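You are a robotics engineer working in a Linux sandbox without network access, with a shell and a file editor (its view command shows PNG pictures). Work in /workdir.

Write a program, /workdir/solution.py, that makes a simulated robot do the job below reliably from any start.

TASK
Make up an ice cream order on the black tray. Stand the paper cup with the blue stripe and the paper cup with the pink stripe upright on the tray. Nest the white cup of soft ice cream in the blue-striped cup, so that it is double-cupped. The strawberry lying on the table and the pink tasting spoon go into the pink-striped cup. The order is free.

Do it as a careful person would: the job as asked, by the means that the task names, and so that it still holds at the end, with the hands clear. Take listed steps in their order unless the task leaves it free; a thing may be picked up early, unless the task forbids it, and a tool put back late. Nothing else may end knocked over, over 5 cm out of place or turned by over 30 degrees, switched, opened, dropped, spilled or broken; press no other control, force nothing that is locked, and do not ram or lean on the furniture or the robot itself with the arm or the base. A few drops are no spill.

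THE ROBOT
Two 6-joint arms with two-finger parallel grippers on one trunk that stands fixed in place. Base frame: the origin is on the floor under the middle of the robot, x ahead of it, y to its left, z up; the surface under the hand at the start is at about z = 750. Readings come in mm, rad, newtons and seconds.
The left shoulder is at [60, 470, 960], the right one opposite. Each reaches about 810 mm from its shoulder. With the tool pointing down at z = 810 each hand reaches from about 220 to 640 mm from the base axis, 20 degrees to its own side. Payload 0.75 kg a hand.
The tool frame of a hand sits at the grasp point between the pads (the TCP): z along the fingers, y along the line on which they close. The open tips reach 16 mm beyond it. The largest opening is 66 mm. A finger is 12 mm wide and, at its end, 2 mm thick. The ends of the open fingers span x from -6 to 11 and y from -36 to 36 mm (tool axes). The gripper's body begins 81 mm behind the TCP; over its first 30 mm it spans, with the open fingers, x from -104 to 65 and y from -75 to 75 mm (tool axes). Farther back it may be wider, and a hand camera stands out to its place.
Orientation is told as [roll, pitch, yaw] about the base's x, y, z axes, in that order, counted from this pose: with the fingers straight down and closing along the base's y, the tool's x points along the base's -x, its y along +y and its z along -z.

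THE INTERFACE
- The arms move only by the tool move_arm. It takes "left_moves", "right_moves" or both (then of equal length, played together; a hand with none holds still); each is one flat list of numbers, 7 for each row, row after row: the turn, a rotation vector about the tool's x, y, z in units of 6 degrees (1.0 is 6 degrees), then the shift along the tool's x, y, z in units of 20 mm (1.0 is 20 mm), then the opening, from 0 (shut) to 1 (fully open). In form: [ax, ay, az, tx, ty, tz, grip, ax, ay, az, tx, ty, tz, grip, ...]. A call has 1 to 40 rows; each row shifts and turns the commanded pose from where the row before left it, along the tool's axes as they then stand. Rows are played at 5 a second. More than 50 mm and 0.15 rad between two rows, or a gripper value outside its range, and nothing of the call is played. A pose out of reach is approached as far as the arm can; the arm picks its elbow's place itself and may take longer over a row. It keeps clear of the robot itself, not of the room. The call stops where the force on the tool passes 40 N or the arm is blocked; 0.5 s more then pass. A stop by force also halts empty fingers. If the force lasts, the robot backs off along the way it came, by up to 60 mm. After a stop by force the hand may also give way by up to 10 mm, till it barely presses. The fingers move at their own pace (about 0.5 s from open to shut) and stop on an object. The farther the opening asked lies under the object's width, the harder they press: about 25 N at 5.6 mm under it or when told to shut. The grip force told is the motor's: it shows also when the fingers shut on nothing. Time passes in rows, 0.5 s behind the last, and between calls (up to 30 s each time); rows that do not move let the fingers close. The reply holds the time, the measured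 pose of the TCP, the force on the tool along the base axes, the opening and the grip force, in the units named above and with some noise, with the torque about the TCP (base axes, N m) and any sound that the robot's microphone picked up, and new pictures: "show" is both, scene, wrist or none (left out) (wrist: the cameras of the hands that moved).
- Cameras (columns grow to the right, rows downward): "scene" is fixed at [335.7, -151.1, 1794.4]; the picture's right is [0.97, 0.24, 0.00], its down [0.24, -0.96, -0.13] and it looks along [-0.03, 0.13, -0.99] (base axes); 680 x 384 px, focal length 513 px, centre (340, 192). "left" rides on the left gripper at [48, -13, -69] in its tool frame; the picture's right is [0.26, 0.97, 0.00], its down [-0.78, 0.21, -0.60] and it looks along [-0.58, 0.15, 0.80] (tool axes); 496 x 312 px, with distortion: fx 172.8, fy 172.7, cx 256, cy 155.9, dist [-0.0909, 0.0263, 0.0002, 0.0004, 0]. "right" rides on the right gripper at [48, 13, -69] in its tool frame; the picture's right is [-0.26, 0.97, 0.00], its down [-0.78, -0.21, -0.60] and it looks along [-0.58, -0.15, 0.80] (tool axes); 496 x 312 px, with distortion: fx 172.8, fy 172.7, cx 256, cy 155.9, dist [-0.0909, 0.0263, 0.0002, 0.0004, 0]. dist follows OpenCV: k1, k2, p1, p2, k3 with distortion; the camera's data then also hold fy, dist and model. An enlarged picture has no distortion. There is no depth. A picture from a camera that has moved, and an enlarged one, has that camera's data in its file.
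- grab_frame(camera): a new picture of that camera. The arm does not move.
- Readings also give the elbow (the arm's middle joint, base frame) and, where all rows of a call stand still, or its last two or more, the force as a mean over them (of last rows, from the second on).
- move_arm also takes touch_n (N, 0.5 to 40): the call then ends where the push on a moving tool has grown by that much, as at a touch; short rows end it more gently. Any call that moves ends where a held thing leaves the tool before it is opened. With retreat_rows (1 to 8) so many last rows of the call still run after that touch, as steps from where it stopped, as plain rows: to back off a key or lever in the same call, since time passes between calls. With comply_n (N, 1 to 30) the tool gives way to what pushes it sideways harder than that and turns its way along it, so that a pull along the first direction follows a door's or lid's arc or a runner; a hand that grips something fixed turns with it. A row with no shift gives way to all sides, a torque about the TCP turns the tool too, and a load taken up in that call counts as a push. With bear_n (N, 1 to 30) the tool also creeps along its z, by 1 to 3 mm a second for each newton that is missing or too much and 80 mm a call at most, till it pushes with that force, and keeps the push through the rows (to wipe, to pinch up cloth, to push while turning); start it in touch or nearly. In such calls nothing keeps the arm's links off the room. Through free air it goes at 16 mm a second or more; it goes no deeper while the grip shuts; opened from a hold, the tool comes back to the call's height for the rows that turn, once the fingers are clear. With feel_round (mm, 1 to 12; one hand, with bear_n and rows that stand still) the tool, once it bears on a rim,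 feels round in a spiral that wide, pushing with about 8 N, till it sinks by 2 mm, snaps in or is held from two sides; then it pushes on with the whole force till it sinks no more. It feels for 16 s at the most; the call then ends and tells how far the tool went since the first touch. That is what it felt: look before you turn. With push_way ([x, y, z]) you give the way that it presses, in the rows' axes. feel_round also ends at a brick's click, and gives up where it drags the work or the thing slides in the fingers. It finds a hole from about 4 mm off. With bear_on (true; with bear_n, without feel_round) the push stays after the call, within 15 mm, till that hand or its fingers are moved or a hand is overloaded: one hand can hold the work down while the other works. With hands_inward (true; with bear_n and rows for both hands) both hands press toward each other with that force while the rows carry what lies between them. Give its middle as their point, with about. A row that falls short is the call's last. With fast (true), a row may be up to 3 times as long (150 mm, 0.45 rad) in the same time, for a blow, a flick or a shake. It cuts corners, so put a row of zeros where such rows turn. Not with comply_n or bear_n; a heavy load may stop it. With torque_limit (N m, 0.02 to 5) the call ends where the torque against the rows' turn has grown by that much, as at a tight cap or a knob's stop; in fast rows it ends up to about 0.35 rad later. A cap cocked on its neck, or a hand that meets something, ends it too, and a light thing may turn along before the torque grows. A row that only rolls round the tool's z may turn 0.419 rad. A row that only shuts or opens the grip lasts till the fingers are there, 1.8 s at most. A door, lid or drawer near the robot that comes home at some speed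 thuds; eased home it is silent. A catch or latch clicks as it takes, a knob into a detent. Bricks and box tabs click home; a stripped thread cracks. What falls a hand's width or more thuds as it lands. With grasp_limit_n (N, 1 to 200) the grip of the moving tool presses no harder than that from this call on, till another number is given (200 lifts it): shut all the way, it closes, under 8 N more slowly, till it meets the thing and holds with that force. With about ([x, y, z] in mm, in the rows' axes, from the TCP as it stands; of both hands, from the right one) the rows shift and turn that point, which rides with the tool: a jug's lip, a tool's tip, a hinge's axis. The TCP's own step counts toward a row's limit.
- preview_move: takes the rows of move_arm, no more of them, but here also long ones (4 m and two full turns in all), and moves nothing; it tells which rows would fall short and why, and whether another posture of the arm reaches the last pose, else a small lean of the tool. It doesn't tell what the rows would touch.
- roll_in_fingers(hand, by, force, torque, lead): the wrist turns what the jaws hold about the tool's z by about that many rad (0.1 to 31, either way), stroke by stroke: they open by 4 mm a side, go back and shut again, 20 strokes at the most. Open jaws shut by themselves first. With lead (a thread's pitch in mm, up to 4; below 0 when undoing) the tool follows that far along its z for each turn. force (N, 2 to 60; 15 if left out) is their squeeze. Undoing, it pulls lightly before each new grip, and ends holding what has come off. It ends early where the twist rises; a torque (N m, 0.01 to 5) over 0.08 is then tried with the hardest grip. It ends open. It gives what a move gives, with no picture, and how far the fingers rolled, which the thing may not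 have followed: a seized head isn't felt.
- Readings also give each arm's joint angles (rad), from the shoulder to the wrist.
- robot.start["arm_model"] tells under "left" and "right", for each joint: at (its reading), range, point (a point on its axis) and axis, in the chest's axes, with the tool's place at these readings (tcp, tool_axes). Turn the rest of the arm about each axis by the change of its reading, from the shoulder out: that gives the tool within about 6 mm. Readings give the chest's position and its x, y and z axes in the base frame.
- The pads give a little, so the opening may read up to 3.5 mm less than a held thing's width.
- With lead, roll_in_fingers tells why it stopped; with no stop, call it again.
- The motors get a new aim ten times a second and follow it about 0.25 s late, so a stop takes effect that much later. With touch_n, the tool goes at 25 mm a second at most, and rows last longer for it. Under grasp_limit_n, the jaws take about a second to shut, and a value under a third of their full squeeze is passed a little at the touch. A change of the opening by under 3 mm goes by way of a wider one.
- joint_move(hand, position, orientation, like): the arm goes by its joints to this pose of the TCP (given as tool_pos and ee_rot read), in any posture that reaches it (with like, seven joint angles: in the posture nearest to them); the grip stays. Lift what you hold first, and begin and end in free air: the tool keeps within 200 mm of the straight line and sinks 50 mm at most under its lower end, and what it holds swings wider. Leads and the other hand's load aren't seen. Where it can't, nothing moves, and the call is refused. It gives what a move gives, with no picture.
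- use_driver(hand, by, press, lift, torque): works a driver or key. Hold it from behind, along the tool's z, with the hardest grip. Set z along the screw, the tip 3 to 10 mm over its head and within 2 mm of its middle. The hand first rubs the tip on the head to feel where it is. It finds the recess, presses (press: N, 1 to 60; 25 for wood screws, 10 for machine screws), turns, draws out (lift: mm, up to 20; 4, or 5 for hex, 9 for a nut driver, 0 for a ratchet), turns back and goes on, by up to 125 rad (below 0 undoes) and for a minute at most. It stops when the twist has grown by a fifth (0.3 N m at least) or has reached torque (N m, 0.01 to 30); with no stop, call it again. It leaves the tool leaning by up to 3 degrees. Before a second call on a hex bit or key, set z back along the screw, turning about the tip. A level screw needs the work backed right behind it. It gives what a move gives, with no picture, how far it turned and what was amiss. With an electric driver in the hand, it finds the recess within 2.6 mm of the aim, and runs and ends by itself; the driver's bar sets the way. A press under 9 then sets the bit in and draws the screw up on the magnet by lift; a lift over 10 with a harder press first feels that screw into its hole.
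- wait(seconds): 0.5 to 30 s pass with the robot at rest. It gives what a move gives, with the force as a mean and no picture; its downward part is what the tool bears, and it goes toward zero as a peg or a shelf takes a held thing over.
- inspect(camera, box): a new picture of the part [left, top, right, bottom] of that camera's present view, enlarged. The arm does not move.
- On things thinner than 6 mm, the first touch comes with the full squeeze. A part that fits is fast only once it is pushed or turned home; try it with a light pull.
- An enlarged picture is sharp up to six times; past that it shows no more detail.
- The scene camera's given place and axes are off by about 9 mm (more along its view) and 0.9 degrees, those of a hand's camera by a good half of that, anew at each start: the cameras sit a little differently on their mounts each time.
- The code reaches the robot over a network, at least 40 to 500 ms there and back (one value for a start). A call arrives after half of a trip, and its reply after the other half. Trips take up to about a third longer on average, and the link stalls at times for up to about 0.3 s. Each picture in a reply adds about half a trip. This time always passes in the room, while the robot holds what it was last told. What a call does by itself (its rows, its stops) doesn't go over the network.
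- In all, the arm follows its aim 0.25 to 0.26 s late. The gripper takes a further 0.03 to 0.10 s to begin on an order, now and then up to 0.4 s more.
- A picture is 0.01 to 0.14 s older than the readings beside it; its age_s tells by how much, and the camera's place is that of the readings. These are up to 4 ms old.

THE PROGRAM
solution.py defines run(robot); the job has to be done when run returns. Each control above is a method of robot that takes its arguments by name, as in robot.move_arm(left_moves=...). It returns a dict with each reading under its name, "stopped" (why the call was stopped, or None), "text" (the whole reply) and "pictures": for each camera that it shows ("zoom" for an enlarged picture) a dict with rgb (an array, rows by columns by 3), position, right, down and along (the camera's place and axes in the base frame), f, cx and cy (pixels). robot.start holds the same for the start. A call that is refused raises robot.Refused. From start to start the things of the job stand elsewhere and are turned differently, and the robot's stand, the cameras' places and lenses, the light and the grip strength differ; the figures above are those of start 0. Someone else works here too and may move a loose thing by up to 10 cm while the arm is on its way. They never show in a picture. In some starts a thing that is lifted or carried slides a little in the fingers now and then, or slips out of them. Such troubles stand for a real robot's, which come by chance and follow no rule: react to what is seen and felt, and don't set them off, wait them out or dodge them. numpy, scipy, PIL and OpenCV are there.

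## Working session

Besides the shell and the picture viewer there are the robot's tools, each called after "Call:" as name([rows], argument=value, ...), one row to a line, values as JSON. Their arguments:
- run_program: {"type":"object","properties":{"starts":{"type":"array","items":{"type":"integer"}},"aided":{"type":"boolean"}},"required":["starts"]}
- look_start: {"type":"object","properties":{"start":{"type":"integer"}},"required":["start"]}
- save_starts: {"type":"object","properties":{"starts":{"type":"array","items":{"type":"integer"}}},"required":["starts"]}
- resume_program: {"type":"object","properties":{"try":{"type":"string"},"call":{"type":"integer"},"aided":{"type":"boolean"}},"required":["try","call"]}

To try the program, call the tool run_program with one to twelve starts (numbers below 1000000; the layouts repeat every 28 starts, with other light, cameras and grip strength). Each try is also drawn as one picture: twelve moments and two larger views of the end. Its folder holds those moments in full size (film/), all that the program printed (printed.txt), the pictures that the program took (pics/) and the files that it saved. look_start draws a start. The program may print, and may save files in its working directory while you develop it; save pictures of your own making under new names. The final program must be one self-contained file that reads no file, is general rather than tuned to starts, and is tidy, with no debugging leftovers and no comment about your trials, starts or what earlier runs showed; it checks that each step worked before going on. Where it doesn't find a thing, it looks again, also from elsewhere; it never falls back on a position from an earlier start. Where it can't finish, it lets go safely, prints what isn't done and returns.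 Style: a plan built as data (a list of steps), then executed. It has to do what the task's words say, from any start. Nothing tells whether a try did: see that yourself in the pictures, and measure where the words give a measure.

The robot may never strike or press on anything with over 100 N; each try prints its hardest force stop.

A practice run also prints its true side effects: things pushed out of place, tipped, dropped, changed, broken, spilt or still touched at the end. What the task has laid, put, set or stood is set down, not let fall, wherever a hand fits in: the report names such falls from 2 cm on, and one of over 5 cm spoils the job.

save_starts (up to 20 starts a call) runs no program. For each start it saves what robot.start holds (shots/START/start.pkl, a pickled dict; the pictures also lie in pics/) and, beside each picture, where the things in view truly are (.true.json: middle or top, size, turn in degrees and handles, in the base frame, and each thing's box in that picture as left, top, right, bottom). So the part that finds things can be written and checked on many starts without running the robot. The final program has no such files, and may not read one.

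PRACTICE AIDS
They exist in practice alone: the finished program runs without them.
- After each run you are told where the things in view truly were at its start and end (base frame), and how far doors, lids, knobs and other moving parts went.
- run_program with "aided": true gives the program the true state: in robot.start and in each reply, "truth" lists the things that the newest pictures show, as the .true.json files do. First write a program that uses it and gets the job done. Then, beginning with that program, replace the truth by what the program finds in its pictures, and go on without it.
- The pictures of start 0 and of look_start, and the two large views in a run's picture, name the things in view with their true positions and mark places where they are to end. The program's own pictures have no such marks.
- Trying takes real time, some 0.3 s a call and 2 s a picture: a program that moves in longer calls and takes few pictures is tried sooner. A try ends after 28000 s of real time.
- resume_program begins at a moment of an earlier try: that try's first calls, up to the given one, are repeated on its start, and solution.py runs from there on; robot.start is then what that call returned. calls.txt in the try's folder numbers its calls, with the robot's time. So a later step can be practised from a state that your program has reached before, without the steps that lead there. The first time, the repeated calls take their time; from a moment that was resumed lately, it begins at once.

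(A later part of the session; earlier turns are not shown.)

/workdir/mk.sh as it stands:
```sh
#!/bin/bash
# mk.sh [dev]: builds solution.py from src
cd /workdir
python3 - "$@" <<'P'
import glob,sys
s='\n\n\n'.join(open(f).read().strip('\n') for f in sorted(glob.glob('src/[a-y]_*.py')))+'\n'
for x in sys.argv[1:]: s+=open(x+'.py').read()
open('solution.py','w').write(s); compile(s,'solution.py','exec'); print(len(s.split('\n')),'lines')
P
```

```bash
cd /workdir; cat src/i_work.py; cat dev.py tip.py tipdata.py
```

```text
# Poses for the left hand, mirrored for the right: x, y, z and the heading in which its camera looks.
PARKED = (300, 500, 1050, -0.3)
OVERLOOKS = [(270, 300, 960, -0.65), (470, 260, 970, -0.5), (300, 130, 970, 0.3), (330, 400, 970, 0.2)]
MOVED, MOVED_AT_MOST = 8.0, 100.0


def mirrored(side, station):
    x, y, z, heading = station
    return np.array([x, -SIGN[side] * y, z]), tool_axes(-SIGN[side] * heading, 0)


class Worker:
    """Looks over the table and carries out steps, one arm at a time, with the other one parked."""

    def __init__(self, robot):
        self.robot, self.world, self.stripe_offset = robot, World(), None
        self.arms = {side: Arm(robot, side) for side in SIGN}
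        self.busy = self.way_back = self.overview = None

    def travel(self, arm, tcp, axes):
        path = route(self.world, arm, tcp, axes)
        if path is None:
            path = detour(self.world, arm, tcp, axes)
        if path is None:
            raise Trouble(f"the {arm.side} arm finds no free way to {np.round(tcp)}")
        arm.follow(path)

    def take_turn(self, arm):
        """Parks every arm but this one."""
        for other in self.arms.values():
            if other.command is None:
                other.jump(*mirrored(other.side, PARKED))
            elif other is self.busy and other is not arm:
                self.travel(other, *mirrored(other.side, PARKED))
        self.busy = arm

    def scene(self):
        """A picture from the scene camera, with its true pose and without the parts that an arm hides."""
        self.overview = view = View(self.robot.grab_frame(camera="scene")["pictures"]["scene"])
        for arm in self.arms.values():
            for body in arm.bodies():
                view.usable[view.covered_by(body)] = 0
        offset = level_by_stripes(view, np.array([500.0, 0]), np.array([350, 600]), 0.015, 10)
        if self.stripe_offset is None:
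            self.stripe_offset = offset
        elif offset is not None:
            view.place[0] += stripe_slip(self.stripe_offset - offset)
        return view

    def enlarged(self, point):
        """The scene camera's view of a point and its surroundings, five times as large."""
        view = self.overview
        size = np.array(view.rgb.shape[1::-1])
        corner = np.clip(view.pixels(point) - size / 10, 0, size * 0.8)
        zoom = View(self.robot.inspect(camera="scene", box=np.append(corner, corner + size / 5).astype(int).tolist())["pictures"]["zoom"])
        zoom.place, zoom.axes = view.place, view.axes
        return zoom

    def look_at(self, arm, thing, tcp, axes, slant=None):
        """Finds a thing anew with the hand camera, from near a pose and else from farther off. Till then
        the hand keeps clear of wherever the thing may have been moved to."""
        for distance in (130, 230, 320):
            thing.leeway = MOVED_AT_MOST * (thing.holder is self.world["table"] or not arm.held and isinstance(thing, Cup))
            pose = vantage(self.world, arm, thing, tcp, axes, slant or thing.slant, distance)
            path = pose and route(self.world, arm, pose.tcp, pose.axes)
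            thing.leeway = 0.0
            if path is not None:
                arm.follow(path)
                if thing.sight(arm.look(self.stripe_offset), self.world, thing.place, MOVED_AT_MOST + 15):
                    return True
        return False

    def glance(self, but):
        """Notes from the scene camera where the things on the table are now."""
        view, world = self.scene(), self.world
        for thing in world.values():
            if thing.place is not None and thing is not but and thing.holder is world["table"]:
                thing.sight(view, world, thing.place, MOVED_AT_MOST + 15)

    def align(self, arm, view):
        """Brings the arm's y, which the stripes don't tell, into line with that of the cups already found."""
        for kind in ("empty", "full"):
            misses = [cup.place[1] - foot[1] for cup in self.world.cups() if cup.kind == kind and view.grain(cup.place) < 4.5
                      for foot, _ in cup.sightings(view, cup.place, 22, cup.place[2])[:1] if abs(cup.place[0] - foot[0]) < 8]
            if misses:
                arm.shift[1] += np.median(misses)
                view.place[1] += np.median(misses)
                return

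    def survey(self):
        """Finds all things afresh: with the scene camera, then with the hand cameras from more and more places."""
        self.take_turn(None)
        self.world = world = World()
        view = self.scene()
        world.take_in(view)
        berry = world["strawberry"]
        if berry.place is not None and not isinstance(berry.holder, Cup):
            berry.sight(self.enlarged(berry.place), world, berry.place, 30)
        for number, station in enumerate(OVERLOOKS):
            for arm in self.arms.values():
                if world.missing() or not arm.sightings:
                    self.take_turn(arm)
                    self.travel(arm, *mirrored(arm.side, station))
                    view = arm.look(self.stripe_offset)
                    self.align(arm, view)
                    if number:
                        world.take_in(view)
                    self.tell_cups_apart(arm, view, 650 if number else 480)
                    self.look_into_pink_cup(arm)
                    self.follow_traces(arm, view if number else self.overview)

    def tell_cups_apart(self, arm, view, farthest):
        """Looks at the stripes of the cups on this arm's side."""
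        world = self.world
        cups = [cup for cup in [*world.other_cups, world["white cup"]]
                if cup.place is not None and 0 <= -SIGN[arm.side] * cup.place[1] < farthest]
        for cup in sorted(cups, key=lambda cup: (isinstance(cup, IceCream), abs(cup.place[1]))):
            if world["blue cup"].place is None or world["pink cup"].place is None and cup.kind == "empty":
                if not (view.grain(cup.place) < 2.5 and cup.sight(view, world, cup.place, 20) and cup.colour):
                    self.look_at(arm, cup, *arm.pose, slant=(40, 56))
                world.name_cups()

    def look_into_pink_cup(self, arm):
        world, pink = self.world, self.world["pink cup"]
        if pink.place is not None and world.missing(Loose):
            view = self.enlarged(pink.place + 50 * UP)
            for thing in world.missing(Loose):
                thing.sight(view, world, pink.place, 300)
        if pink.place is not None and world.missing(Loose) and SIGN[arm.side] * pink.place[1] < 60:
            if self.look_at(arm, pink, *arm.pose, slant=(0, 24)):
                view = arm.look(self.stripe_offset)
                for thing in world.missing(Loose):
                    thing.sight(view, world, pink.place, 300)

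    def follow_traces(self, arm, view):
        """Looks from above wherever a picture shows the colour of a missing thing, but not its whole shape."""
        for thing in self.world.missing(Loose):
            for place, yaw, _ in thing.shapes_in(view, self.world)[:2]:
                if thing.place is None and SIGN[arm.side] * place[1] < 60:
                    thing.place, thing.yaw, thing.holder = place, yaw, self.world.base_at(place)
                    if not self.look_at(arm, thing, *arm.pose, slant=(0, 24)):
                        thing.place = thing.holder = None

    def in_place(self, arm, thing):
        """Takes a last look at a thing, from where the hand is about to go in."""
        if isinstance(thing, Tray):
            place = thing.place
            seen = thing.sight(self.scene(), self.world, place, 0)
            if np.linalg.norm(thing.place - place) > 3 * MOVED:
                raise Trouble("the tray is no longer where it was")
            return seen and np.linalg.norm(thing.place - place) < 1.5 * MOVED
        return thing is self.world["table"] or thing.shows_in_place(arm.look(self.stripe_offset))

    def close_in(self, arm, thing, choose):
        """Goes in to the pose at a thing that `choose` finds best. It looks on the way, chooses anew if its load
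        has slid, and goes back to look again if the last look doesn't show the thing in its place."""
        def choice():
            result = choose()
            if result.cost == np.inf:
                raise Trouble(f"the {arm.side} hand can't get at the {thing.name}")
            return result, result.pose

        for attempt in range(4):
            before, holder, unmoved = thing.place, thing.holder, False
            if isinstance(thing, (Cup, Loose)):
                _, pose = choice()
                if not (self.look_at(arm, thing, pose.tcp + pose.way_in, pose.axes) and thing.holder is holder):
                    raise Trouble(f"the {thing.name} is no longer where it was")
                unmoved = attempt and np.linalg.norm(thing.place - before) < MOVED
            for _ in range(3):
                (best, pose), grip = choice(), arm.grip
                self.travel(arm, pose.tcp + pose.way_in, pose.axes)
                arm.settle(pose.tcp + pose.way_in, pose.axes, 3, 2)
                self.check_hold(arm)
                if arm.grip is grip:
                    break
            aimed_at = thing.place
            if self.in_place(arm, thing) or unmoved:
                pose = pose._replace(tcp=pose.tcp + thing.place - aimed_at)
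                self.way_back = pose.tcp + pose.way_in, pose.axes
                arm.settle(*self.way_back, 3, 2)
                arm.line(pose.tcp, pose.axes, 9)
                arm.settle(pose.tcp, pose.axes, 1.5, 3)
                return best._replace(pose=pose)
        raise Trouble(f"the {thing.name} can't be seen in its place")

    def go_out(self, arm, pose):
        self.way_back = pose.tcp + pose.way_out, pose.axes
        arm.line(*self.way_back, 10)
        arm.settle(*self.way_back, 6, 2)
        self.way_back = None

    def carry_out(self, step):
        world, arm = self.world, self.arms[step.side]
        thing, target = world[step.thing], world[step.target]
        self.take_turn(arm)
        arm.free_width = thing.open_width
        arm.open_to(thing.open_width)
        pick = self.close_in(arm, thing, lambda: best_pick(world, arm, step, 0.7))
        thing.grasp(arm, pick.grip)
        arm.held, arm.grip = thing, pick.grip
        self.go_out(arm, pick.pose)
        self.check_hold(arm)
        self.glance(but=thing)
        placing = self.put_down(arm, step)
        world.note_move(thing, target, arm.grip, pick.pose, placing)
        if not (self.look_at(arm, thing, *arm.pose) and thing.holder is target):
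            raise Trouble(f"the {thing.name} didn't end up where it should")

    def check_hold(self, arm):
        if arm.held and not arm.holds():
            raise Trouble(f"the {arm.held.name} isn't in the {arm.side} hand")

    def put_down(self, arm, step):
        thing, target = arm.held, self.world[step.target]
        arm.free_width = thing.width_to_let_go(arm.opening, target)
        pose = self.close_in(arm, target, lambda: best_placing(self.world, arm, step, arm.grip, arm.q)).pose
        arm.held, self.way_back = None, (pose.tcp + pose.way_out, pose.axes)
        thing.release(arm, target)
        self.go_out(arm, pose)
        return pose

    def set_aside(self, arm):
        """Backs out, and sets down on the table what the hand still holds."""
        if arm.held and not arm.holds():
            arm.held = None
        if not arm.held:
            arm.open_to(arm.free_width)
        if self.way_back:
            way_back, self.way_back = self.way_back, None
            arm.line(*way_back, 10)
        if arm.held:
            for spot in free_spots(self.world, arm.held, arm.pose[0]):
                step = Step(arm.side, arm.held.name, "table", spot)
                cost, pose, *_ = best_placing(self.world, arm, step, arm.grip, arm.q)
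                if cost < 9 and route(self.world, arm, pose.tcp + pose.way_in, pose.axes) is not None:
                    self.put_down(arm, step)
                    break

    def let_go(self):
        """After trouble: frees the hand and raises it clear. Tells whether the hand is free."""
        arm = self.busy
        for _ in range(3 if arm else 0):
            try:
                self.set_aside(arm)
                tcp, axes = arm.pose
                arm.line(np.append(tcp[:2], max(tcp[2], TABLE + 150)), axes, 15)
                break
            except Trouble as trouble:
                print(f"While letting go: {trouble}.")
        return not (arm and arm.held)


def run(robot):
    worker, failures = Worker(robot), Counter()
    for _ in range(12):
        step = None
        try:
            worker.survey()
            plan = build_plan(worker.world, worker.arms, [job for job in jobs_left(worker.world) if failures[job] < 4])
            if not plan:
                worker.take_turn(None)
                break
            for step in plan:
                worker.carry_out(step)
        except Trouble as trouble:
            print(f"Trying again: {trouble}.")
            failures[step and step.thing] += 1
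            if not worker.let_go():
                break
    for job in jobs_left(worker.world):
        print(f"Not done: the {job} is not in its place ({JOBS[job]}).")


# ---- development logging ----
import pickle, time, traceback
np.set_printoptions(precision=1, suppress=True, linewidth=220)
import builtins
LOGFILE = open("log.txt", "w")
def print(*a, **k):
    builtins.print(*a, file=LOGFILE, flush=True)
    if a and str(a[0]).startswith(("Trying", "Not done", "While", "wall")): builtins.print(*a)
D = dict(views=[], last=None, n=0, truth=[], log=[])
NAMES = {'blue cup': 'blue striped paper cup', 'pink cup': 'pink striped paper cup', 'white cup': 'small white ice cream cup', 'strawberry': 'strawberry', 'tray': 'serving tray', 'spoon': 'tasting spoon'}
def truth_of(name, near=None):
    c = [t for t in D['truth'] if t['name'] == NAMES.get(name) or name == 'cup' and 'cup' in t['name']]
    if name == 'spoon' and near is None: near = np.array([300, 0, 750])
    if near is not None: c.sort(key=lambda t: np.linalg.norm(np.array(t['centre'][:2]) - near[:2]))
    return c[0] if c else None
class Logged:
    def __init__(s, r): s._r = r; s.start = r.start; s.Refused = r.Refused
    def __getattr__(s, n):
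        f = getattr(s._r, n)
        def g(**k):
            rep = f(**k); D['n'] += 1; D['last'] = rep
            if rep.get('pictures'): D['truth'] = rep.get('truth', [])
            if rep.get('stopped'): print('   !! call', D['n'], n, rep['stopped'][:200])
            for line in rep['text'].split('\n'):
                if 'sound' in line or 'heard' in line or 'thud' in line: print('   !! call', D['n'], line[:200])
            D['log'].append((n, k, {a: b for a, b in rep.items() if a not in ('pictures', 'arm_model')}))
            return rep
        return g
def keep(v, name, **k):
    v.number = len(D['views']); D['views'].append(dict(view={a: b for a, b in v.__dict__.items() if a != 'tints'}, truth=D['truth'], name=f"{len(D['views'])} c{D['n']} {name}", **k))
def patch(cls, name):
    old = getattr(cls, name)
    def deco(f):
        setattr(cls, name, lambda *a, **k: f(old, *a, **k))
    return deco
@patch(Arm, 'look')
def _(old, arm, off):
    n = len(arm.sightings); before = arm.pose[0]; v = old(arm, off)
    keep(v, arm.side, pose=arm.pose, opening=arm.opening, mount=arm.mount, held=arm.held and arm.held.name, grip=arm.held and tuple(arm.grip))
    msg = f"  [{v.number} c{D['n']}] {arm.side} look at tcp {arm.pose[0]} " + (f"corr {arm.pose[0]-before}" if len(arm.sightings) > n else 'NOT LEVELLED')
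    if arm.held:
        t = truth_of(arm.held.name, arm.pose[0]); att = arm.pose[1] @ arm.grip.axes.T
        mid = arm.pose[0] - att @ arm.grip.tcp + att[:, 2] * {'white cup': 54, 'spoon': 0, 'strawberry': 0}.get(arm.held.name, 35.5)
        if t: msg += f" | held {arm.held.name} model-true {mid - t['centre']} tilt {t['tilt']} op {arm.opening} sq {arm.squeeze}"
    print(msg); return v
@patch(Arm, 'holds')
def _(old, arm):
    before = arm.grip; D['snap'] = D['held'] = None; r = old(arm)
    if D['snap'] is None and arm.held.name != 'x': arm.snapshot()
    t = truth_of(arm.held.name, arm.pose[0]); att = arm.pose[1] @ arm.grip.axes.T
    mid = arm.pose[0] - att @ arm.grip.tcp + att[:, 2] * {'white cup': 54, 'spoon': 0, 'strawberry': 0}.get(arm.held.name, 35.5)
    print(f"  [{D['snap'].number} c{D['n']}] holds {arm.held.name}: {r} {D['held']} refit {arm.grip.tcp - before.tcp} turn {np.degrees(angle_between(arm.grip.axes, before.axes)):.0f} op {arm.opening} sq {arm.squeeze} tcp {arm.pose[0]}" + (f" model-true {mid - t['centre']} tilt {t['tilt']} vs {np.degrees(np.arccos(att[2, 2])):.0f}" if t else ''))
    return r
@patch(Arm, 'snapshot')
def _(old, arm):
    v = D['snap'] = old(arm); keep(v, arm.side + ' snap', pose=arm.pose, opening=arm.opening, mount=arm.mount, held=arm.held and arm.held.name, grip=arm.held and tuple(arm.grip)); return v
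@patch(Arm, 'pinch_up')
def _(old, arm, *a, **kw):
    n = len(D['log']); p = arm.pose[0] - arm.read_pose[0]; print('    pinch from', arm.pose[0]); old(arm, *a, **kw)
    for _, k, r in D['log'][n:]: print('       ', r[arm.side + '_tool_pos'] + p, 'F', r[arm.side + '_contact_force'], 'op', r[arm.side + '_opening'], r[arm.side + '_gripper_force'], 't', r['clock'])
@patch(Worker, 'scene')
def _(old, w):
    v = old(w); keep(v, 'scene'); print(f"  [{v.number} c{D['n']}] scene, offset", w.stripe_offset); return v
@patch(Worker, 'enlarged')
def _(old, w, point):
    v = old(w, point); keep(v, 'zoom'); return v
def logged_sight(old, thing, view, world, middle, reach):
    D['score'] = None; before = thing.place; ok = old(thing, view, world, middle, reach)
    t = truth_of(thing.name, thing.place); msg = f"      {thing.name}: " + ('found' if ok else 'NOT FOUND') + f" {D['score']}"
    if ok: msg += f" {thing.place} in {thing.holder and thing.holder.name} {getattr(thing, 'colour', '') if thing.name == 'cup' else ''}" + ('' if before is None else f" moved {np.linalg.norm(thing.place - before):.1f}")
    if ok and t and not isinstance(thing.holder, Cup) or ok and t and isinstance(thing, Cup):
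        msg += f" err {(thing.place - t['centre'])[:2]}"
        if not isinstance(thing, Cup): msg += f" yaw err {(np.degrees(thing.yaw) - t['yaw'] + 90 * isinstance(thing, Tray) + 180) % 360 - 180:.0f}"
    if t and (not ok or t['tilt'] > 3 or isinstance(thing.holder, Cup)): msg += f" true {t['centre']} tilt {t['tilt']} z {t['foot_top_z']}"
    print(msg); return ok
for c in (Tray, Cup, IceCream, Loose): patch(c, 'sight')(logged_sight)
_find_cups, _find_shapes, _fit_tray, _area = find_cups, find_shapes, fit_tray, area_in_cup
def find_cups(*a):
    r = _find_cups(*a); D['score'] = [round(float(c[1]), 2) for c in r[:3]]; return r
def find_shapes(*a):
    r = _find_shapes(*a); D['score'] = [round(float(c[2]), 2) for c in r[:3]]; return r
def fit_tray(*a):
    r = _fit_tray(*a); D['score'] = round(float(r[1]), 2); return r
def area_in_cup(*a):
    r = _area(*a); D['score'] = (D['score'], int(r)); return r
@patch(Worker, 'carry_out')
def _(old, w, step):
    print(f"STEP {step.side} {step.thing} -> {step.target} {step.spot} (call {D['n']}, t {D['last'].get('clock')})"); return old(w, step)
@patch(Worker, 'survey')
def _(old, w):
    print(f"SURVEY (call {D['n']})"); old(w); print('   missing', [t.name for t in w.world.missing()], 'left', jobs_left(w.world), 'others', [c.place[:2] for c in w.world.other_cups], 'shift', [a.shift for a in w.arms.values()], 'lean', [np.degrees(Rotation.from_matrix(a.lean).as_rotvec()[:2]) for a in w.arms.values()])
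@patch(Arm, 'fingers')
def _(old, arm, width, rows=3, **k):
    r = old(arm, width, rows, **k); tilt = np.degrees(np.arccos(-arm.pose[1][2, 2]))
    print(f"    c{D['n']} fingers {width:.0f}: opening {arm.opening} squeeze {arm.squeeze} tcp {arm.pose[0]} tilt {tilt:.0f} stretch {stretch(arm.q):.0f}"); return r
@patch(Arm, 'settle')
def _(old, arm, tcp, axes, tol, tries):
    e = arm.pose[0] - tcp; old(arm, tcp, axes, tol, tries)
    if np.linalg.norm(arm.pose[0] - tcp) > 1.5 * tol or np.linalg.norm(e) > 7: print(f"    c{D['n']} settle({tol}) {e} -> {arm.pose[0] - tcp}")
_fhc = fit_held_cup
def fit_held_cup(view, foot, att, *a):
    f, at, s = r = _fhc(view, foot, att, *a); D['held'] = f"s{s:.2f} d{(f - foot) @ att} r{np.degrees(Rotation.from_matrix(att.T @ at).as_rotvec()[:2]).round()}"; return r
_fit_cup = fit_cup
def fit_cup(*a):
    r = _fit_cup(*a); D['fit'] = (r[0] - a[1], round(float(r[1]), 2)); return r
@patch(Worker, 'in_place')
def _(old, w, arm, thing):
    D['fit'] = None; r = old(w, arm, thing); t = truth_of(thing.name, thing.place)
    print(f"      in place {thing.name}: {r} {D['fit']}", t and (thing.place - t['centre'])[:2]); return r
_climb = climb
def climb(*a):
    r = _climb(*a)
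    if D.get('rel'):
        t = truth_of('white cup'); arm = D['rel']
        print(f"      [{D['snap'].number} c{D['n']}] release fit {r[1]:.2f} d {r[0] - a[1]} at {r[0]} tcp {arm.pose[0]} sq {arm.squeeze}", t and (t['centre'], t['tilt']))
    return r
@patch(IceCream, 'release')
def _(old, thing, arm, target):
    D['rel'] = arm
    try: return old(thing, arm, target)
    finally: D['rel'] = None
_run = run
def run(robot):
    t = time.time()
    for side in SIGN:
        if robot.start[side + '_opening'] < 64 and robot.start[side + '_gripper_force'] < 1:
            r = robot.move_arm(**{side + '_moves': [0, 0, 0, 0, 0, 0, 1] * 5}, show='wrist'); p = robot.start.setdefault('pictures', {}); p.update(r['pictures']); robot.start.update(r); robot.start['pictures'] = p
    for side in SIGN:
        if side not in robot.start.setdefault('pictures', {}): robot.start['pictures'].update(robot.grab_frame(camera=side)['pictures'])
    try: _run(Logged(robot))
    finally:
        pickle.dump(D['views'], open('views.pkl', 'wb')); pickle.dump(D['log'], open('log.pkl', 'wb')); print('wall', round(time.time() - t), 'calls', D['n'])

# practice only: lays cups on their sides
def lay_down(w, name, rng, spot=None):
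    world = w.world; thing = world[name]
    spots = free_spots(world, thing, np.array([rng.uniform(330, 520), thing.place[1] * rng.uniform(0, 1)]))
    for sp in spots[:6]:
        cost, steps, _ = cheapest(world, w.arms, [Step(s, name, 'table', sp) for s in SIGN])
        if steps: break
    step = steps[0]; arm = w.arms[step.side]; w.take_turn(arm); arm.free_width = thing.open_width; arm.open_to(thing.open_width)
    pick = w.close_in(arm, thing, lambda: best_pick(world, arm, step, 0.7)); thing.grasp(arm, pick.grip)
    arm.held, arm.grip = thing, pick.grip; w.go_out(arm, pick.pose)
    for _ in range(40):
        poses = thing.placings(arm.grip, world['table'], step.spot); costs = pose_costs(world, arm, poses, thing.open_width, thing, load=arm.load(), slack=3)
        k = rng.choice(np.nonzero(costs < costs.min() + 2)[0]) if np.isfinite(costs.min()) else None
        pose = best_placing(world, arm, step, arm.grip, arm.q).pose if k is None else chosen(poses, k)
        tcp = pose.tcp + 45 * UP; flat = pose.axes[:, 1] * [1, 1, 0]; flat /= np.linalg.norm(flat)
        cands = [turn(s * 1.05 * flat) @ pose.axes for s in (1, -1)]
        axes = min(cands, key=lambda a: a[2, 2])
        if np.isfinite(posture_cost(arm.joints(tcp, axes))) and posture_cost(arm.joints(tcp, axes)) < 2 and route(world, arm, tcp, pose.axes) is not None: break
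    w.travel(arm, tcp, pose.axes); arm.line(tcp, axes, 10)
    low = (tcp + arm.load() @ axes.T)[:, 2].min() - TABLE - 4
    arm.line(tcp - low * UP, axes, 10); arm.held = None; arm.open_to(thing.open_width)
    arm.line(arm.pose[0] - 60 * axes[:, 2] + 40 * UP, axes, 8); arm.line(np.append(arm.pose[0][:2], 930), axes, 15)
    thing.place = thing.holder = None
    print('LAID', name, 'call', D['n'])
_survey = Worker.survey
def survey(w):
    _survey(w)
    if not D.get('laid'):
        D['laid'] = True; rng = np.random.default_rng(int(abs(w.robot.start['left_joint angles'][0]) * 1e6 + abs(w.stripe_offset or 0) * 1e3))
        for name in TIPPED(rng): lay_down(w, name, rng)
        AFTER(w); _survey(w)
Worker.survey = survey
def TIPPED(rng): return [['white cup'], ['white cup'], ['pink cup'], ['blue cup']][rng.integers(4)]
def AFTER(w): pass

def TIPPED(rng): return ['white cup', ['pink cup', 'blue cup'][rng.integers(2)]]
class Done(Exception): pass
def AFTER(w):
    w.take_turn(None); w.scene(); T = [t for t in D['truth'] if 'cup' in t['name'] and t['tilt'] > 40]; print('LYING', T)
    for t in T:
        c = np.array(t['centre'], float); w.enlarged(c)
        arm = w.arms['left' if c[1] > 0 else 'right']; w.take_turn(arm)
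        for z, dx in ((960, -60), (880, -30)):
            try: w.travel(arm, c * [1, 1, 0] + [dx, 0, z], tool_axes(SIGN[arm.side] * 0.8 + np.pi * 0, 0.15)); arm.look(w.stripe_offset)
            except Trouble as e: print(e)
    raise Done
_run2 = run
def run(robot):
    try: _run2(robot)
    except Done: pass
```

```bash
cd /workdir; ./mk.sh; cp solution.py clean_v7.py; grep -n "truth\|pickle\|open(" solution.py | head; head -20 solution.py; ls runs | tail -12; du -sh runs
```

```text
1792 lines
import copy
import re
from collections import Counter, defaultdict, namedtuple

import cv2
import numpy as np
from scipy import ndimage
from scipy.optimize import least_squares
from scipy.spatial.transform import Rotation

TABLE = 750.0


def turn(rotvec):
    return Rotation.from_rotvec(np.reshape(rotvec, (-1, 3))).as_matrix().reshape(np.shape(rotvec) + (3,))


class View:
    """A picture with its camera. The columns of `axes` are right, down and along."""

045_start72329
045_start83440
045_start94551
046_start72329
047_start1020
047_start72329
048_start300
048_start301
048_start302
048_start303
048_start305
048_start306
3.0G	runs
```

Call:
run_program(starts=[400001,400030,400059,400088,400117,400146,400175,400204,400233,400262,400291,400320])

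```text
start 400001: the program ran to its end; ended at 379 s after 203 calls; force stops 0; side effects: none; picture: runs/049_start400001/film.png
truly, at the start (base frame, mm): blue striped paper cup middle [267.0, -168.0, 786.0], turned -24.0 degrees; serving tray middle [473.0, 42.0, 758.0], turned -1.0 degrees; small white ice cream cup middle [304.0, -275.0, 804.0], turned 123.0 degrees; pink striped paper cup middle [328.0, 184.0, 786.0], turned -155.0 degrees; strawberry middle [582.0, 252.0, 765.0], turned 56.0 degrees; tasting spoon middle [349.0, -69.0, 752.0], turned 92.0 degrees; marker pen middle [500.0, -270.0, 759.0], turned -85.0 degrees; data lead plug middle [578.0, -315.0, 753.0], turned -165.0 degrees
truly, at the end (base frame, mm): blue striped paper cup middle [465.0, -29.0, 790.0], turned -149.0 degrees; serving tray middle [473.0, 42.0, 758.0], turned -1.0 degrees; small white ice cream cup middle [465.0, -28.0, 833.0], turned -160.0 degrees; pink striped paper cup middle [471.0, 107.0, 790.0], turned -126.0 degrees; strawberry middle [474.0, 103.0, 773.0], turned 68.0 degrees; tasting spoon middle [479.0, 123.0, 812.0], turned 106.0 degrees; sundae bowl middle [290.0, -620.0, 773.0], turned -90.0 degrees; paper cup middle [505.0, 590.0, 786.0], turned -40.0 degrees; kitchen scale tare button middle [464.0, -695.0, 769.0], slid to -0.0 (shut 0.0, open 2.0); sundae bowl middle [290.0, -755.0, 773.0], turned -90.0 degrees; paper cup middle [510.0, 690.0, 786.0], turned -90.0 degrees; kitchen scale middle [550.0, -640.0, 759.0], turned -90.0 degrees; green striped paper cup middle [615.0, 590.0, 786.0], turned 160.0 degrees; marker pen middle [500.0, -270.0, 759.0], turned -85.0 degrees; data lead plug middle [606.0, -502.0, 753.0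], turned -140.0 degrees; tasting spoon middle [621.0, 453.0, 752.0], turned -89.0 degrees
truly, parts that move: kitchen scale tare button slides from 0 (shut) to 2 (open) mm: -0 at the start, -0 to -0 on the way, -0 at the end; dial turns from 0 (shut) to 355 (open) degrees: 0 at the start, 0 to 0 on the way, 0 at the end
Trying again: the spoon didn't end up where it should.
Trying again: the pink cup isn't in the left hand.

start 400030: the program ran to its end; ended at 289 s after 161 calls; force stops 0; side effects: none; picture: runs/049_start400030/film.png
truly, at the start (base frame, mm): blue striped paper cup middle [418.0, 136.0, 786.0], turned -98.0 degrees; serving tray middle [613.0, 86.0, 758.0], turned -96.0 degrees; small white ice cream cup middle [419.0, -88.0, 804.0], turned 8.0 degrees; pink striped paper cup middle [402.0, 335.0, 786.0], turned 43.0 degrees; strawberry middle [685.0, 242.0, 765.0], turned 110.0 degrees; tasting spoon middle [271.0, 47.0, 752.0], turned 92.0 degrees; marker pen middle [500.0, -170.0, 759.0], turned -85.0 degrees; data lead plug middle [578.0, -215.0, 753.0], turned -165.0 degrees; tasting spoon middle [621.0, 553.0, 752.0], turned -89.0 degrees; paper cup middle [505.0, 690.0, 786.0], turned -40.0 degrees; tasting spoon middle [657.0, 545.0, 752.0], turned -85.0 degrees
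truly, at the end (base frame, mm): blue striped paper cup middle [535.0, 64.0, 790.0], turned -146.0 degrees; serving tray middle [613.0, 86.0, 758.0], turned -96.0 degrees; small white ice cream cup middle [535.0, 64.0, 832.0], turned 17.0 degrees; pink striped paper cup middle [650.0, 108.0, 790.0], turned 156.0 degrees; strawberry middle [647.0, 116.0, 776.0], turned -110.0 degrees; tasting spoon middle [649.0, 120.0, 803.0], turned -40.0 degrees; sundae bowl middle [290.0, -520.0, 773.0], turned -90.0 degrees; sundae bowl middle [290.0, -655.0, 773.0], turned -90.0 degrees; kitchen scale tare button middle [464.0, -595.0, 769.0], slid to -0.0 (shut 0.0, open 2.0); kitchen scale middle [550.0, -540.0, 759.0], turned -90.0 degrees; dial middle [480.0, -720.0, 798.0], turned to 0.0 degrees (shut 0.0, open 355.0); kitchen timer middle [480.0, -720.0, 767.0], turned -90.0 degrees; data lead plug middle [606.0, -402.0, 753.0], turned -140.0 degrees; measuring jug middle [320.0, -860.0, 822.0], turned -70.0 degrees
truly, parts that move: kitchen scale tare button slides from 0 (shut) to 2 (open) mm: -0 at the start, -0 to -0 on the way, -0 at the end; dial turns from 0 (shut) to 355 (open) degrees: 0 at the start, 0 to 0 on the way, 0 at the end

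start 400059: the program ran to its end; ended at 297 s after 160 calls; force stops 0; side effects: none; picture: runs/049_start400059/film.png
truly, at the start (base frame, mm): blue striped paper cup middle [326.0, 74.0, 786.0], turned -160.0 degrees; serving tray middle [650.0, 130.0, 758.0], turned 172.0 degrees; small white ice cream cup middle [352.0, -144.0, 804.0], turned 15.0 degrees; pink striped paper cup middle [478.0, 300.0, 786.0], turned 35.0 degrees; strawberry middle [617.0, 401.0, 765.0], turned 122.0 degrees; tasting spoon middle [261.0, 256.0, 752.0], turned 82.0 degrees; marker pen middle [550.0, -120.0, 759.0], turned -85.0 degrees
truly, at the end (base frame, mm): blue striped paper cup middle [633.0, 207.0, 790.0], turned -53.0 degrees; serving tray middle [650.0, 130.0, 758.0], turned 172.0 degrees; small white ice cream cup middle [633.0, 207.0, 834.0], turned 54.0 degrees; pink striped paper cup middle [620.0, 104.0, 790.0], turned 4.0 degrees; strawberry middle [620.0, 98.0, 773.0], turned 26.0 degrees; tasting spoon middle [629.0, 112.0, 803.0], turned -175.0 degrees; sundae bowl middle [340.0, -470.0, 773.0], turned -90.0 degrees; sundae bowl middle [340.0, -605.0, 773.0], turned -90.0 degrees; kitchen scale tare button middle [514.0, -545.0, 769.0], slid to -0.0 (shut 0.0, open 2.0); dial middle [530.0, -670.0, 798.0], turned to 0.0 degrees (shut 0.0, open 355.0); measuring jug middle [370.0, -810.0, 822.0], turned -70.0 degrees; kitchen timer middle [530.0, -670.0, 767.0], turned -90.0 degrees; kitchen scale middle [600.0, -490.0, 759.0], turned -90.0 degrees; paper cup middle [555.0, 740.0, 786.0], turned -40.0 degrees
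truly, parts that move: dial turns from 0 (shut) to 355 (open) degrees: 0 at the start, 0 to 0 on the way, 0 at the end; kitchen scale tare button slides from 0 (shut) to 2 (open) mm: -0 at the start, -0 to -0 on the way, -0 at the end

start 400088: the program ran to its end; ended at 395 s after 191 calls; force stops 0; side effects: none; picture: runs/049_start400088/film.png
truly, at the start (base frame, mm): blue striped paper cup middle [223.0, -211.0, 786.0], turned -67.0 degrees; serving tray middle [440.0, -80.0, 758.0], turned 0.0 degrees; small white ice cream cup middle [234.0, -329.0, 804.0], turned 9.0 degrees; pink striped paper cup middle [367.0, 259.0, 786.0], turned 38.0 degrees; strawberry middle [504.0, 203.0, 765.0], turned -131.0 degrees; tasting spoon middle [207.0, 0.0, 752.0], turned 107.0 degrees; marker pen middle [450.0, -320.0, 759.0], turned -85.0 degrees
truly, at the end (base frame, mm): blue striped paper cup middle [441.0, -150.0, 790.0], turned -118.0 degrees; serving tray middle [440.0, -80.0, 758.0], turned 0.0 degrees; small white ice cream cup middle [441.0, -150.0, 833.0], turned -26.0 degrees; pink striped paper cup middle [416.0, -4.0, 790.0], turned 149.0 degrees; strawberry middle [415.0, 0.0, 773.0], turned -10.0 degrees; tasting spoon middle [404.0, 1.0, 804.0], turned -70.0 degrees; paper cup middle [455.0, 540.0, 786.0], turned -40.0 degrees; sundae bowl middle [240.0, -670.0, 773.0], turned -90.0 degrees; paper cup middle [460.0, 640.0, 786.0], turned -90.0 degrees; marker pen middle [450.0, -320.0, 759.0], turned -85.0 degrees; green striped paper cup middle [565.0, 540.0, 786.0], turned 160.0 degrees; kitchen scale tare button middle [414.0, -745.0, 769.0], slid to -0.0 (shut 0.0, open 2.0); data lead plug middle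 [556.0, -552.0, 753.0], turned -140.0 degrees; data lead plug middle [528.0, -365.0, 753.0], turned -165.0 degrees; kitchen scale middle [500.0, -690.0, 759.0], turned -90.0 degrees; paper cup middle [570.0, 640.0, 786.0], turned 110.0 degrees
truly, parts that move: kitchen scale tare button slides from 0 (shut) to 2 (open) mm: -0 at the start, -0 to -0 on the way, -0 at the end
Trying again: the spoon isn't in the left hand.

start 400117: the program ran to its end; ended at 283 s after 157 calls; force stops 0; side effects: none; picture: runs/049_start400117/film.png
truly, at the start (base frame, mm): blue striped paper cup middle [283.0, -72.0, 786.0], turned -22.0 degrees; serving tray middle [557.0, -33.0, 758.0], turned -6.0 degrees; small white ice cream cup middle [338.0, -249.0, 804.0], turned 135.0 degrees; pink striped paper cup middle [471.0, 292.0, 786.0], turned 167.0 degrees; strawberry middle [588.0, 160.0, 765.0], turned 66.0 degrees; tasting spoon middle [342.0, 215.0, 752.0], turned -76.0 degrees; marker pen middle [500.0, -270.0, 759.0], turned -85.0 degrees
truly, at the end (base frame, mm): blue striped paper cup middle [547.0, -103.0, 790.0], turned -133.0 degrees; serving tray middle [557.0, -33.0, 758.0], turned -6.0 degrees; small white ice cream cup middle [547.0, -103.0, 832.0], turned -135.0 degrees; pink striped paper cup middle [536.0, 46.0, 790.0], turned 91.0 degrees; strawberry middle [530.0, 41.0, 772.0], turned -18.0 degrees; tasting spoon middle [540.0, 70.0, 809.0], turned -61.0 degrees; sundae bowl middle [290.0, -620.0, 773.0], turned -90.0 degrees; paper cup middle [505.0, 590.0, 786.0], turned -40.0 degrees; kitchen scale tare button middle [464.0, -695.0, 769.0], slid to -0.0 (shut 0.0, open 2.0); sundae bowl middle [290.0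, -755.0, 773.0], turned -90.0 degrees; paper cup middle [510.0, 690.0, 786.0], turned -90.0 degrees; kitchen scale middle [550.0, -640.0, 759.0], turned -90.0 degrees; green striped paper cup middle [615.0, 590.0, 786.0], turned 160.0 degrees; marker pen middle [500.0, -270.0, 759.0], turned -85.0 degrees; data lead plug middle [606.0, -502.0, 753.0], turned -140.0 degrees; tasting spoon middle [621.0, 453.0, 752.0], turned -89.0 degrees
truly, parts that move: dial turns from 0 (shut) to 355 (open) degrees: 0 at the start, 0 to 0 on the way, 0 at the end; kitchen scale tare button slides from 0 (shut) to 2 (open) mm: -0 at the start, -0 to -0 on the way, -0 at the end

start 400146: the program ran to its end; ended at 379 s after 215 calls; force stops 1, the hardest at 40 N; side effects: served cup broken; picture: runs/049_start400146/film.png
truly, at the start (base frame, mm): blue striped paper cup middle [337.0, -53.0, 786.0], turned -100.0 degrees; serving tray middle [611.0, -50.0, 758.0], turned 0.0 degrees; small white ice cream cup middle [299.0, -246.0, 804.0], turned 62.0 degrees; pink striped paper cup middle [428.0, 241.0, 786.0], turned 75.0 degrees; strawberry middle [659.0, 173.0, 765.0], turned -32.0 degrees; tasting spoon middle [287.0, 114.0, 752.0], turned -102.0 degrees; marker pen middle [500.0, -270.0, 759.0], turned -85.0 degrees; data lead plug middle [578.0, -315.0, 753.0], turned -165.0 degrees
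truly, at the end (base frame, mm): serving tray middle [613.0, -48.0, 758.0], turned 1.0 degrees; small white ice cream cup middle [584.0, -128.0, 832.0], turned 157.0 degrees; pink striped paper cup middle [582.0, 26.0, 790.0], turned 157.0 degrees; strawberry middle [582.0, 21.0, 776.0], turned 33.0 degrees; tasting spoon middle [589.0, 39.0, 805.0], turned -168.0 degrees; sundae bowl middle [290.0, -620.0, 773.0], turned -90.0 degrees; paper cup middle [505.0, 590.0, 786.0], turned -40.0 degrees; kitchen scale tare button middle [464.0, -695.0, 769.0], slid to -0.0 (shut 0.0, open 2.0); sundae bowl middle [290.0, -755.0, 773.0], turned -90.0 degrees; paper cup middle [510.0, 690.0, 786.0], turned -90.0 degrees; kitchen scale middle [550.0, -640.0, 759.0], turned -90.0 degrees; green striped paper cup middle [615.0, 590.0, 786.0], turned 160.0 degrees; marker pen middle [500.0, -270.0, 759.0], turned -85.0 degrees; data lead plug middle [606.0, -502.0, 753.0], turned -140.0 degrees; tasting spoon middle [621.0, 453.0, 752.0], turned -89.0 degrees; data lead plug middle [578.0, -315.0, 753.0], turned -165.0 degrees
truly, parts that move: kitchen scale tare button slides from 0 (shut) to 2 (open) mm: -0 at the start, -0 to -0 on the way, -0 at the end; dial turns from 0 (shut) to 355 (open) degrees: 0 at the start, 0 to 0 on the way, 0 at the end
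Trying again: the left arm stopped short: stopped in row 1 (left hand): the force on the tool passed its limit at 40 N (the readings are from after the stop); the commanded pose is now the measured one.

start 400175: the program ran to its end; ended at 292 s after 157 calls; force stops 0; side effects: none; picture: runs/049_start400175/film.png
truly, at the start (base frame, mm): blue striped paper cup middle [257.0, -31.0, 786.0], turned 42.0 degrees; serving tray middle [544.0, -24.0, 758.0], turned 79.0 degrees; small white ice cream cup middle [267.0, -207.0, 804.0], turned -58.0 degrees; pink striped paper cup middle [414.0, 248.0, 786.0], turned 146.0 degrees; strawberry middle [541.0, 115.0, 765.0], turned 17.0 degrees; tasting spoon middle [309.0, 185.0, 752.0], turned -71.0 degrees; marker pen middle [500.0, -270.0, 759.0], turned -85.0 degrees; data lead plug middle [578.0, -315.0, 753.0], turned -165.0 degrees
truly, at the end (base frame, mm): blue striped paper cup middle [571.0, -63.0, 790.0], turned -68.0 degrees; serving tray middle [544.0, -24.0, 758.0], turned 79.0 degrees; small white ice cream cup middle [571.0, -63.0, 834.0], turned 61.0 degrees; pink striped paper cup middle [482.0, 20.0, 790.0], turned 65.0 degrees; strawberry middle [480.0, 14.0, 779.0], turned 14.0 degrees; tasting spoon middle [484.0, 38.0, 806.0], turned -40.0 degrees; sundae bowl middle [290.0, -620.0, 773.0], turned -90.0 degrees; paper cup middle [505.0, 590.0, 786.0], turned -40.0 degrees; sundae bowl middle [290.0, -755.0, 773.0], turned -90.0 degrees; kitchen scale tare button middle [464.0, -695.0, 769.0], slid to -0.0 (shut 0.0, open 2.0); paper cup middle [510.0, 690.0, 786.0], turned -90.0 degrees; kitchen scale middle [550.0, -640.0, 759.0], turned -90.0 degrees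; marker pen middle [500.0, -270.0, 759.0], turned -85.0 degrees; green striped paper cup middle [615.0, 590.0, 786.0], turned 160.0 degrees; data lead plug middle [606.0, -502.0, 753.0], turned -140.0 degrees; tasting spoon middle [621.0, 453.0, 752.0], turned -89.0 degrees
truly, parts that move: kitchen scale tare button slides from 0 (shut) to 2 (open) mm: -0 at the start, -0 to -0 on the way, -0 at the end; dial turns from 0 (shut) to 355 (open) degrees: 0 at the start, 0 to 0 on the way, 0 at the end

start 400204: the program ran to its end; ended at 315 s after 173 calls; force stops 0; side effects: none; picture: runs/049_start400204/film.png
truly, at the start (base frame, mm): blue striped paper cup middle [314.0, -99.0, 786.0], turned -132.0 degrees; serving tray middle [547.0, -141.0, 758.0], turned 96.0 degrees; small white ice cream cup middle [282.0, -239.0, 804.0], turned 174.0 degrees; pink striped paper cup middle [261.0, 171.0, 786.0], turned -129.0 degrees; strawberry middle [480.0, 166.0, 765.0], turned -82.0 degrees; tasting spoon middle [321.0, 49.0, 752.0], turned 100.0 degrees; marker pen middle [450.0, -320.0, 759.0], turned -85.0 degrees; data lead plug middle [528.0, -365.0, 753.0], turned -165.0 degrees; tasting spoon middle [571.0, 403.0, 752.0], turned -89.0 degrees
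truly, at the end (base frame, mm): blue striped paper cup middle [471.0, -126.0, 790.0], turned -66.0 degrees; serving tray middle [547.0, -141.0, 758.0], turned 96.0 degrees; small white ice cream cup middle [471.0, -126.0, 831.0], turned 89.0 degrees; pink striped paper cup middle [582.0, -164.0, 790.0], turned 170.0 degrees; strawberry middle [583.0, -166.0, 776.0], turned 170.0 degrees; tasting spoon middle [565.0, -146.0, 810.0], turned 3.0 degrees; paper cup middle [455.0, 540.0, 786.0], turned -40.0 degrees; sundae bowl middle [240.0, -670.0, 773.0], turned -90.0 degrees; paper cup middle [460.0, 640.0, 786.0], turned -90.0 degrees; green striped paper cup middle [565.0, 540.0, 786.0], turned 160.0 degrees; marker pen middle [450.0, -320.0, 759.0], turned -85.0 degrees; kitchen scale tare button middle [414.0, -745.0, 769.0], slid to -0.0 (shut 0.0, open 2.0); data lead plug middle [556.0, -552.0, 753.0], turned -140.0 degrees; kitchen scale middle [500.0, -690.0, 759.0], turned -90.0 degrees; data lead plug middle [528.0, -365.0, 753.0], turned -165.0 degrees; paper cup middle [570.0, 640.0, 786.0], turned 110.0 degrees
truly, parts that move: kitchen scale tare button slides from 0 (shut) to 2 (open) mm: -0 at the start, -0 to -0 on the way, -0 at the end

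start 400233: the program ran to its end; ended at 292 s after 159 calls; force stops 0; side effects: none; picture: runs/049_start400233/film.png
truly, at the start (base frame, mm): blue striped paper cup middle [300.0, -61.0, 786.0], turned 7.0 degrees; serving tray middle [594.0, -58.0, 758.0], turned 93.0 degrees; small white ice cream cup middle [351.0, -241.0, 804.0], turned -35.0 degrees; pink striped paper cup middle [416.0, 267.0, 786.0], turned -104.0 degrees; strawberry middle [684.0, 205.0, 765.0], turned 6.0 degrees; tasting spoon middle [411.0, 159.0, 752.0], turned -40.0 degrees; marker pen middle [500.0, -270.0, 759.0], turned -85.0 degrees; data lead plug middle [578.0, -315.0, 753.0], turned -165.0 degrees; tasting spoon middle [621.0, 453.0, 752.0], turned -89.0 degrees
truly, at the end (base frame, mm): blue striped paper cup middle [625.0, -86.0, 790.0], turned -111.0 degrees; serving tray middle [594.0, -58.0, 758.0], turned 93.0 degrees; small white ice cream cup middle [625.0, -86.0, 834.0], turned 61.0 degrees; pink striped paper cup middle [525.0, -39.0, 790.0], turned 118.0 degrees; strawberry middle [522.0, -38.0, 779.0], turned -28.0 degrees; tasting spoon middle [521.0, -58.0, 806.0], turned 19.0 degrees; sundae bowl middle [290.0, -620.0, 773.0], turned -90.0 degrees; paper cup middle [505.0, 590.0, 786.0], turned -40.0 degrees; kitchen scale tare button middle [464.0, -695.0, 769.0], slid to -0.0 (shut 0.0, open 2.0); sundae bowl middle [290.0, -755.0, 773.0], turned -90.0 degrees; paper cup middle [510.0, 690.0, 786.0], turned -90.0 degrees; kitchen scale middle [550.0, -640.0, 759.0], turned -90.0 degrees; green striped paper cup middle [615.0, 590.0, 786.0], turned 160.0 degrees; data lead plug middle [606.0, -502.0, 753.0], turned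 -140.0 degrees; marker pen middle [500.0, -270.0, 759.0], turned -85.0 degrees; tasting spoon middle [621.0, 453.0, 752.0], turned -89.0 degrees
truly, parts that move: kitchen scale tare button slides from 0 (shut) to 2 (open) mm: -0 at the start, -0 to -0 on the way, -0 at the end; dial turns from 0 (shut) to 355 (open) degrees: 0 at the start, 0 to 0 on the way, 0 at the end

start 400262: the program ran to its end; ended at 264 s after 146 calls; force stops 0; side effects: none; picture: runs/049_start400262/film.png
truly, at the start (base frame, mm): blue striped paper cup middle [277.0, 23.0, 786.0], turned 98.0 degrees; serving tray middle [544.0, 45.0, 758.0], turned 93.0 degrees; small white ice cream cup middle [373.0, -123.0, 804.0], turned 119.0 degrees; pink striped paper cup middle [477.0, 257.0, 786.0], turned -18.0 degrees; strawberry middle [676.0, 197.0, 765.0], turned 136.0 degrees; tasting spoon middle [278.0, 189.0, 752.0], turned 80.0 degrees; marker pen middle [500.0, -170.0, 759.0], turned -85.0 degrees; data lead plug middle [578.0, -215.0, 753.0], turned -165.0 degrees; tasting spoon middle [621.0, 553.0, 752.0], turned -89.0 degrees
truly, at the end (base frame, mm): blue striped paper cup middle [472.0, 42.0, 790.0], turned 128.0 degrees; serving tray middle [544.0, 45.0, 758.0], turned 93.0 degrees; small white ice cream cup middle [472.0, 42.0, 834.0], turned 68.0 degrees; pink striped paper cup middle [577.0, 74.0, 790.0], turned -50.0 degrees; strawberry middle [581.0, 69.0, 773.0], turned 68.0 degrees; tasting spoon middle [563.0, 60.0, 808.0], turned 84.0 degrees; sundae bowl middle [290.0, -520.0, 773.0], turned -90.0 degrees; sundae bowl middle [290.0, -655.0, 773.0], turned -90.0 degrees; kitchen scale tare button middle [464.0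, -595.0, 769.0], slid to -0.0 (shut 0.0, open 2.0); dial middle [480.0, -720.0, 798.0], turned to 0.0 degrees (shut 0.0, open 355.0); kitchen scale middle [550.0, -540.0, 759.0], turned -90.0 degrees; paper cup middle [505.0, 690.0, 786.0], turned -40.0 degrees; kitchen timer middle [480.0, -720.0, 767.0], turned -90.0 degrees; measuring jug middle [320.0, -860.0, 822.0], turned -70.0 degrees; tasting spoon middle [621.0, 553.0, 752.0], turned -89.0 degrees; data lead plug middle [606.0, -402.0, 753.0], turned -140.0 degrees
truly, parts that move: kitchen scale tare button slides from 0 (shut) to 2 (open) mm: -0 at the start, -0 to -0 on the way, -0 at the end; dial turns from 0 (shut) to 355 (open) degrees: 0 at the start, 0 to 0 on the way, 0 at the end

start 400291: the program ran to its end; ended at 403 s after 173 calls; force stops 0; side effects: none; picture: runs/049_start400291/film.png
truly, at the start (base frame, mm): blue striped paper cup middle [269.0, -112.0, 786.0], turned 49.0 degrees; serving tray middle [440.0, -80.0, 758.0], turned 0.0 degrees; small white ice cream cup middle [236.0, -359.0, 804.0], turned 33.0 degrees; pink striped paper cup middle [341.0, 196.0, 786.0], turned 147.0 degrees; strawberry middle [579.0, -6.0, 765.0], turned -35.0 degrees; tasting spoon middle [272.0, 35.0, 752.0], turned 117.0 degrees; marker pen middle [450.0, -320.0, 759.0], turned -85.0 degrees; tasting spoon middle [571.0, 403.0, 752.0], turned -89.0 degrees
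truly, at the end (base frame, mm): blue striped paper cup middle [440.0, -158.0, 790.0], turned 18.0 degrees; serving tray middle [440.0, -80.0, 758.0], turned 0.0 degrees; small white ice cream cup middle [440.0, -158.0, 833.0], turned -7.0 degrees; pink striped paper cup middle [441.0, -2.0, 790.0], turned -89.0 degrees; strawberry middle [432.0, 2.0, 775.0], turned -30.0 degrees; tasting spoon middle [433.0, 1.0, 802.0], turned -25.0 degrees; paper cup middle [455.0, 540.0, 786.0], turned -40.0 degrees; sundae bowl middle [240.0, -670.0, 773.0], turned -90.0 degrees; paper cup middle [460.0, 640.0, 786.0], turned -90.0 degrees; marker pen middle [450.0, -320.0, 759.0], turned -85.0 degrees; green striped paper cup middle [565.0, 540.0, 786.0], turned 160.0 degrees; kitchen scale tare button middle [414.0, -745.0, 769.0], slid to -0.0 (shut 0.0, open 2.0); data lead plug middle [556.0, -552.0, 753.0], turned -140.0 degrees; data lead plug middle [528.0, -365.0, 753.0], turned -165.0 degrees; kitchen scale middle [500.0, -690.0, 759.0], turned -90.0 degrees; paper cup middle [570.0, 640.0, 786.0], turned 110.0 degrees
truly, parts that move: kitchen scale tare button slides from 0 (shut) to 2 (open) mm: -0 at the start, -0 to -0 on the way, -0 at the end
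Not done: the blue cup is not in its place (tray).

start 400320: the program ran to its end; ended at 286 s after 160 calls; force stops 0; side effects: none; picture: runs/049_start400320/film.png
truly, at the start (base frame, mm): blue striped paper cup middle [224.0, -154.0, 786.0], turned -30.0 degrees; serving tray middle [440.0, -80.0, 758.0], turned 0.0 degrees; small white ice cream cup middle [237.0, -297.0, 804.0], turned 56.0 degrees; pink striped paper cup middle [399.0, 130.0, 786.0], turned -103.0 degrees; strawberry middle [611.0, 49.0, 765.0], turned 138.0 degrees; tasting spoon middle [245.0, -27.0, 752.0], turned -73.0 degrees; marker pen middle [450.0, -320.0, 759.0], turned -85.0 degrees; data lead plug middle [528.0, -365.0, 753.0], turned -165.0 degrees
truly, at the end (base frame, mm): blue striped paper cup middle [440.0, -153.0, 790.0], turned -83.0 degrees; serving tray middle [440.0, -80.0, 758.0], turned 0.0 degrees; small white ice cream cup middle [440.0, -153.0, 833.0], turned 7.0 degrees; pink striped paper cup middle [442.0, -6.0, 790.0], turned -152.0 degrees; strawberry middle [440.0, -3.0, 773.0], turned 37.0 degrees; tasting spoon middle [428.0, -10.0, 805.0], turned -27.0 degrees; paper cup middle [455.0, 540.0, 786.0], turned -40.0 degrees; sundae bowl middle [240.0, -670.0, 773.0], turned -90.0 degrees; paper cup middle [460.0, 640.0, 786.0], turned -90.0 degrees; marker pen middle [450.0, -320.0, 759.0], turned -85.0 degrees; green striped paper cup middle [565.0, 540.0, 786.0], turned 160.0 degrees; kitchen scale tare button middle [414.0, -745.0, 769.0], slid to -0.0 (shut 0.0, open 2.0); data lead plug middle [556.0, -552.0, 753.0], turned -140.0 degrees; kitchen scale middle [500.0, -690.0, 759.0], turned -90.0 degrees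; data lead plug middle [528.0, -365.0, 753.0], turned -165.0 degrees; paper cup middle [570.0, 640.0, 786.0], turned 110.0 degrees
truly, parts that move: kitchen scale tare button slides from 0 (shut) to 2 (open) mm: -0 at the start, -0 to -0 on the way, -0 at the end
```

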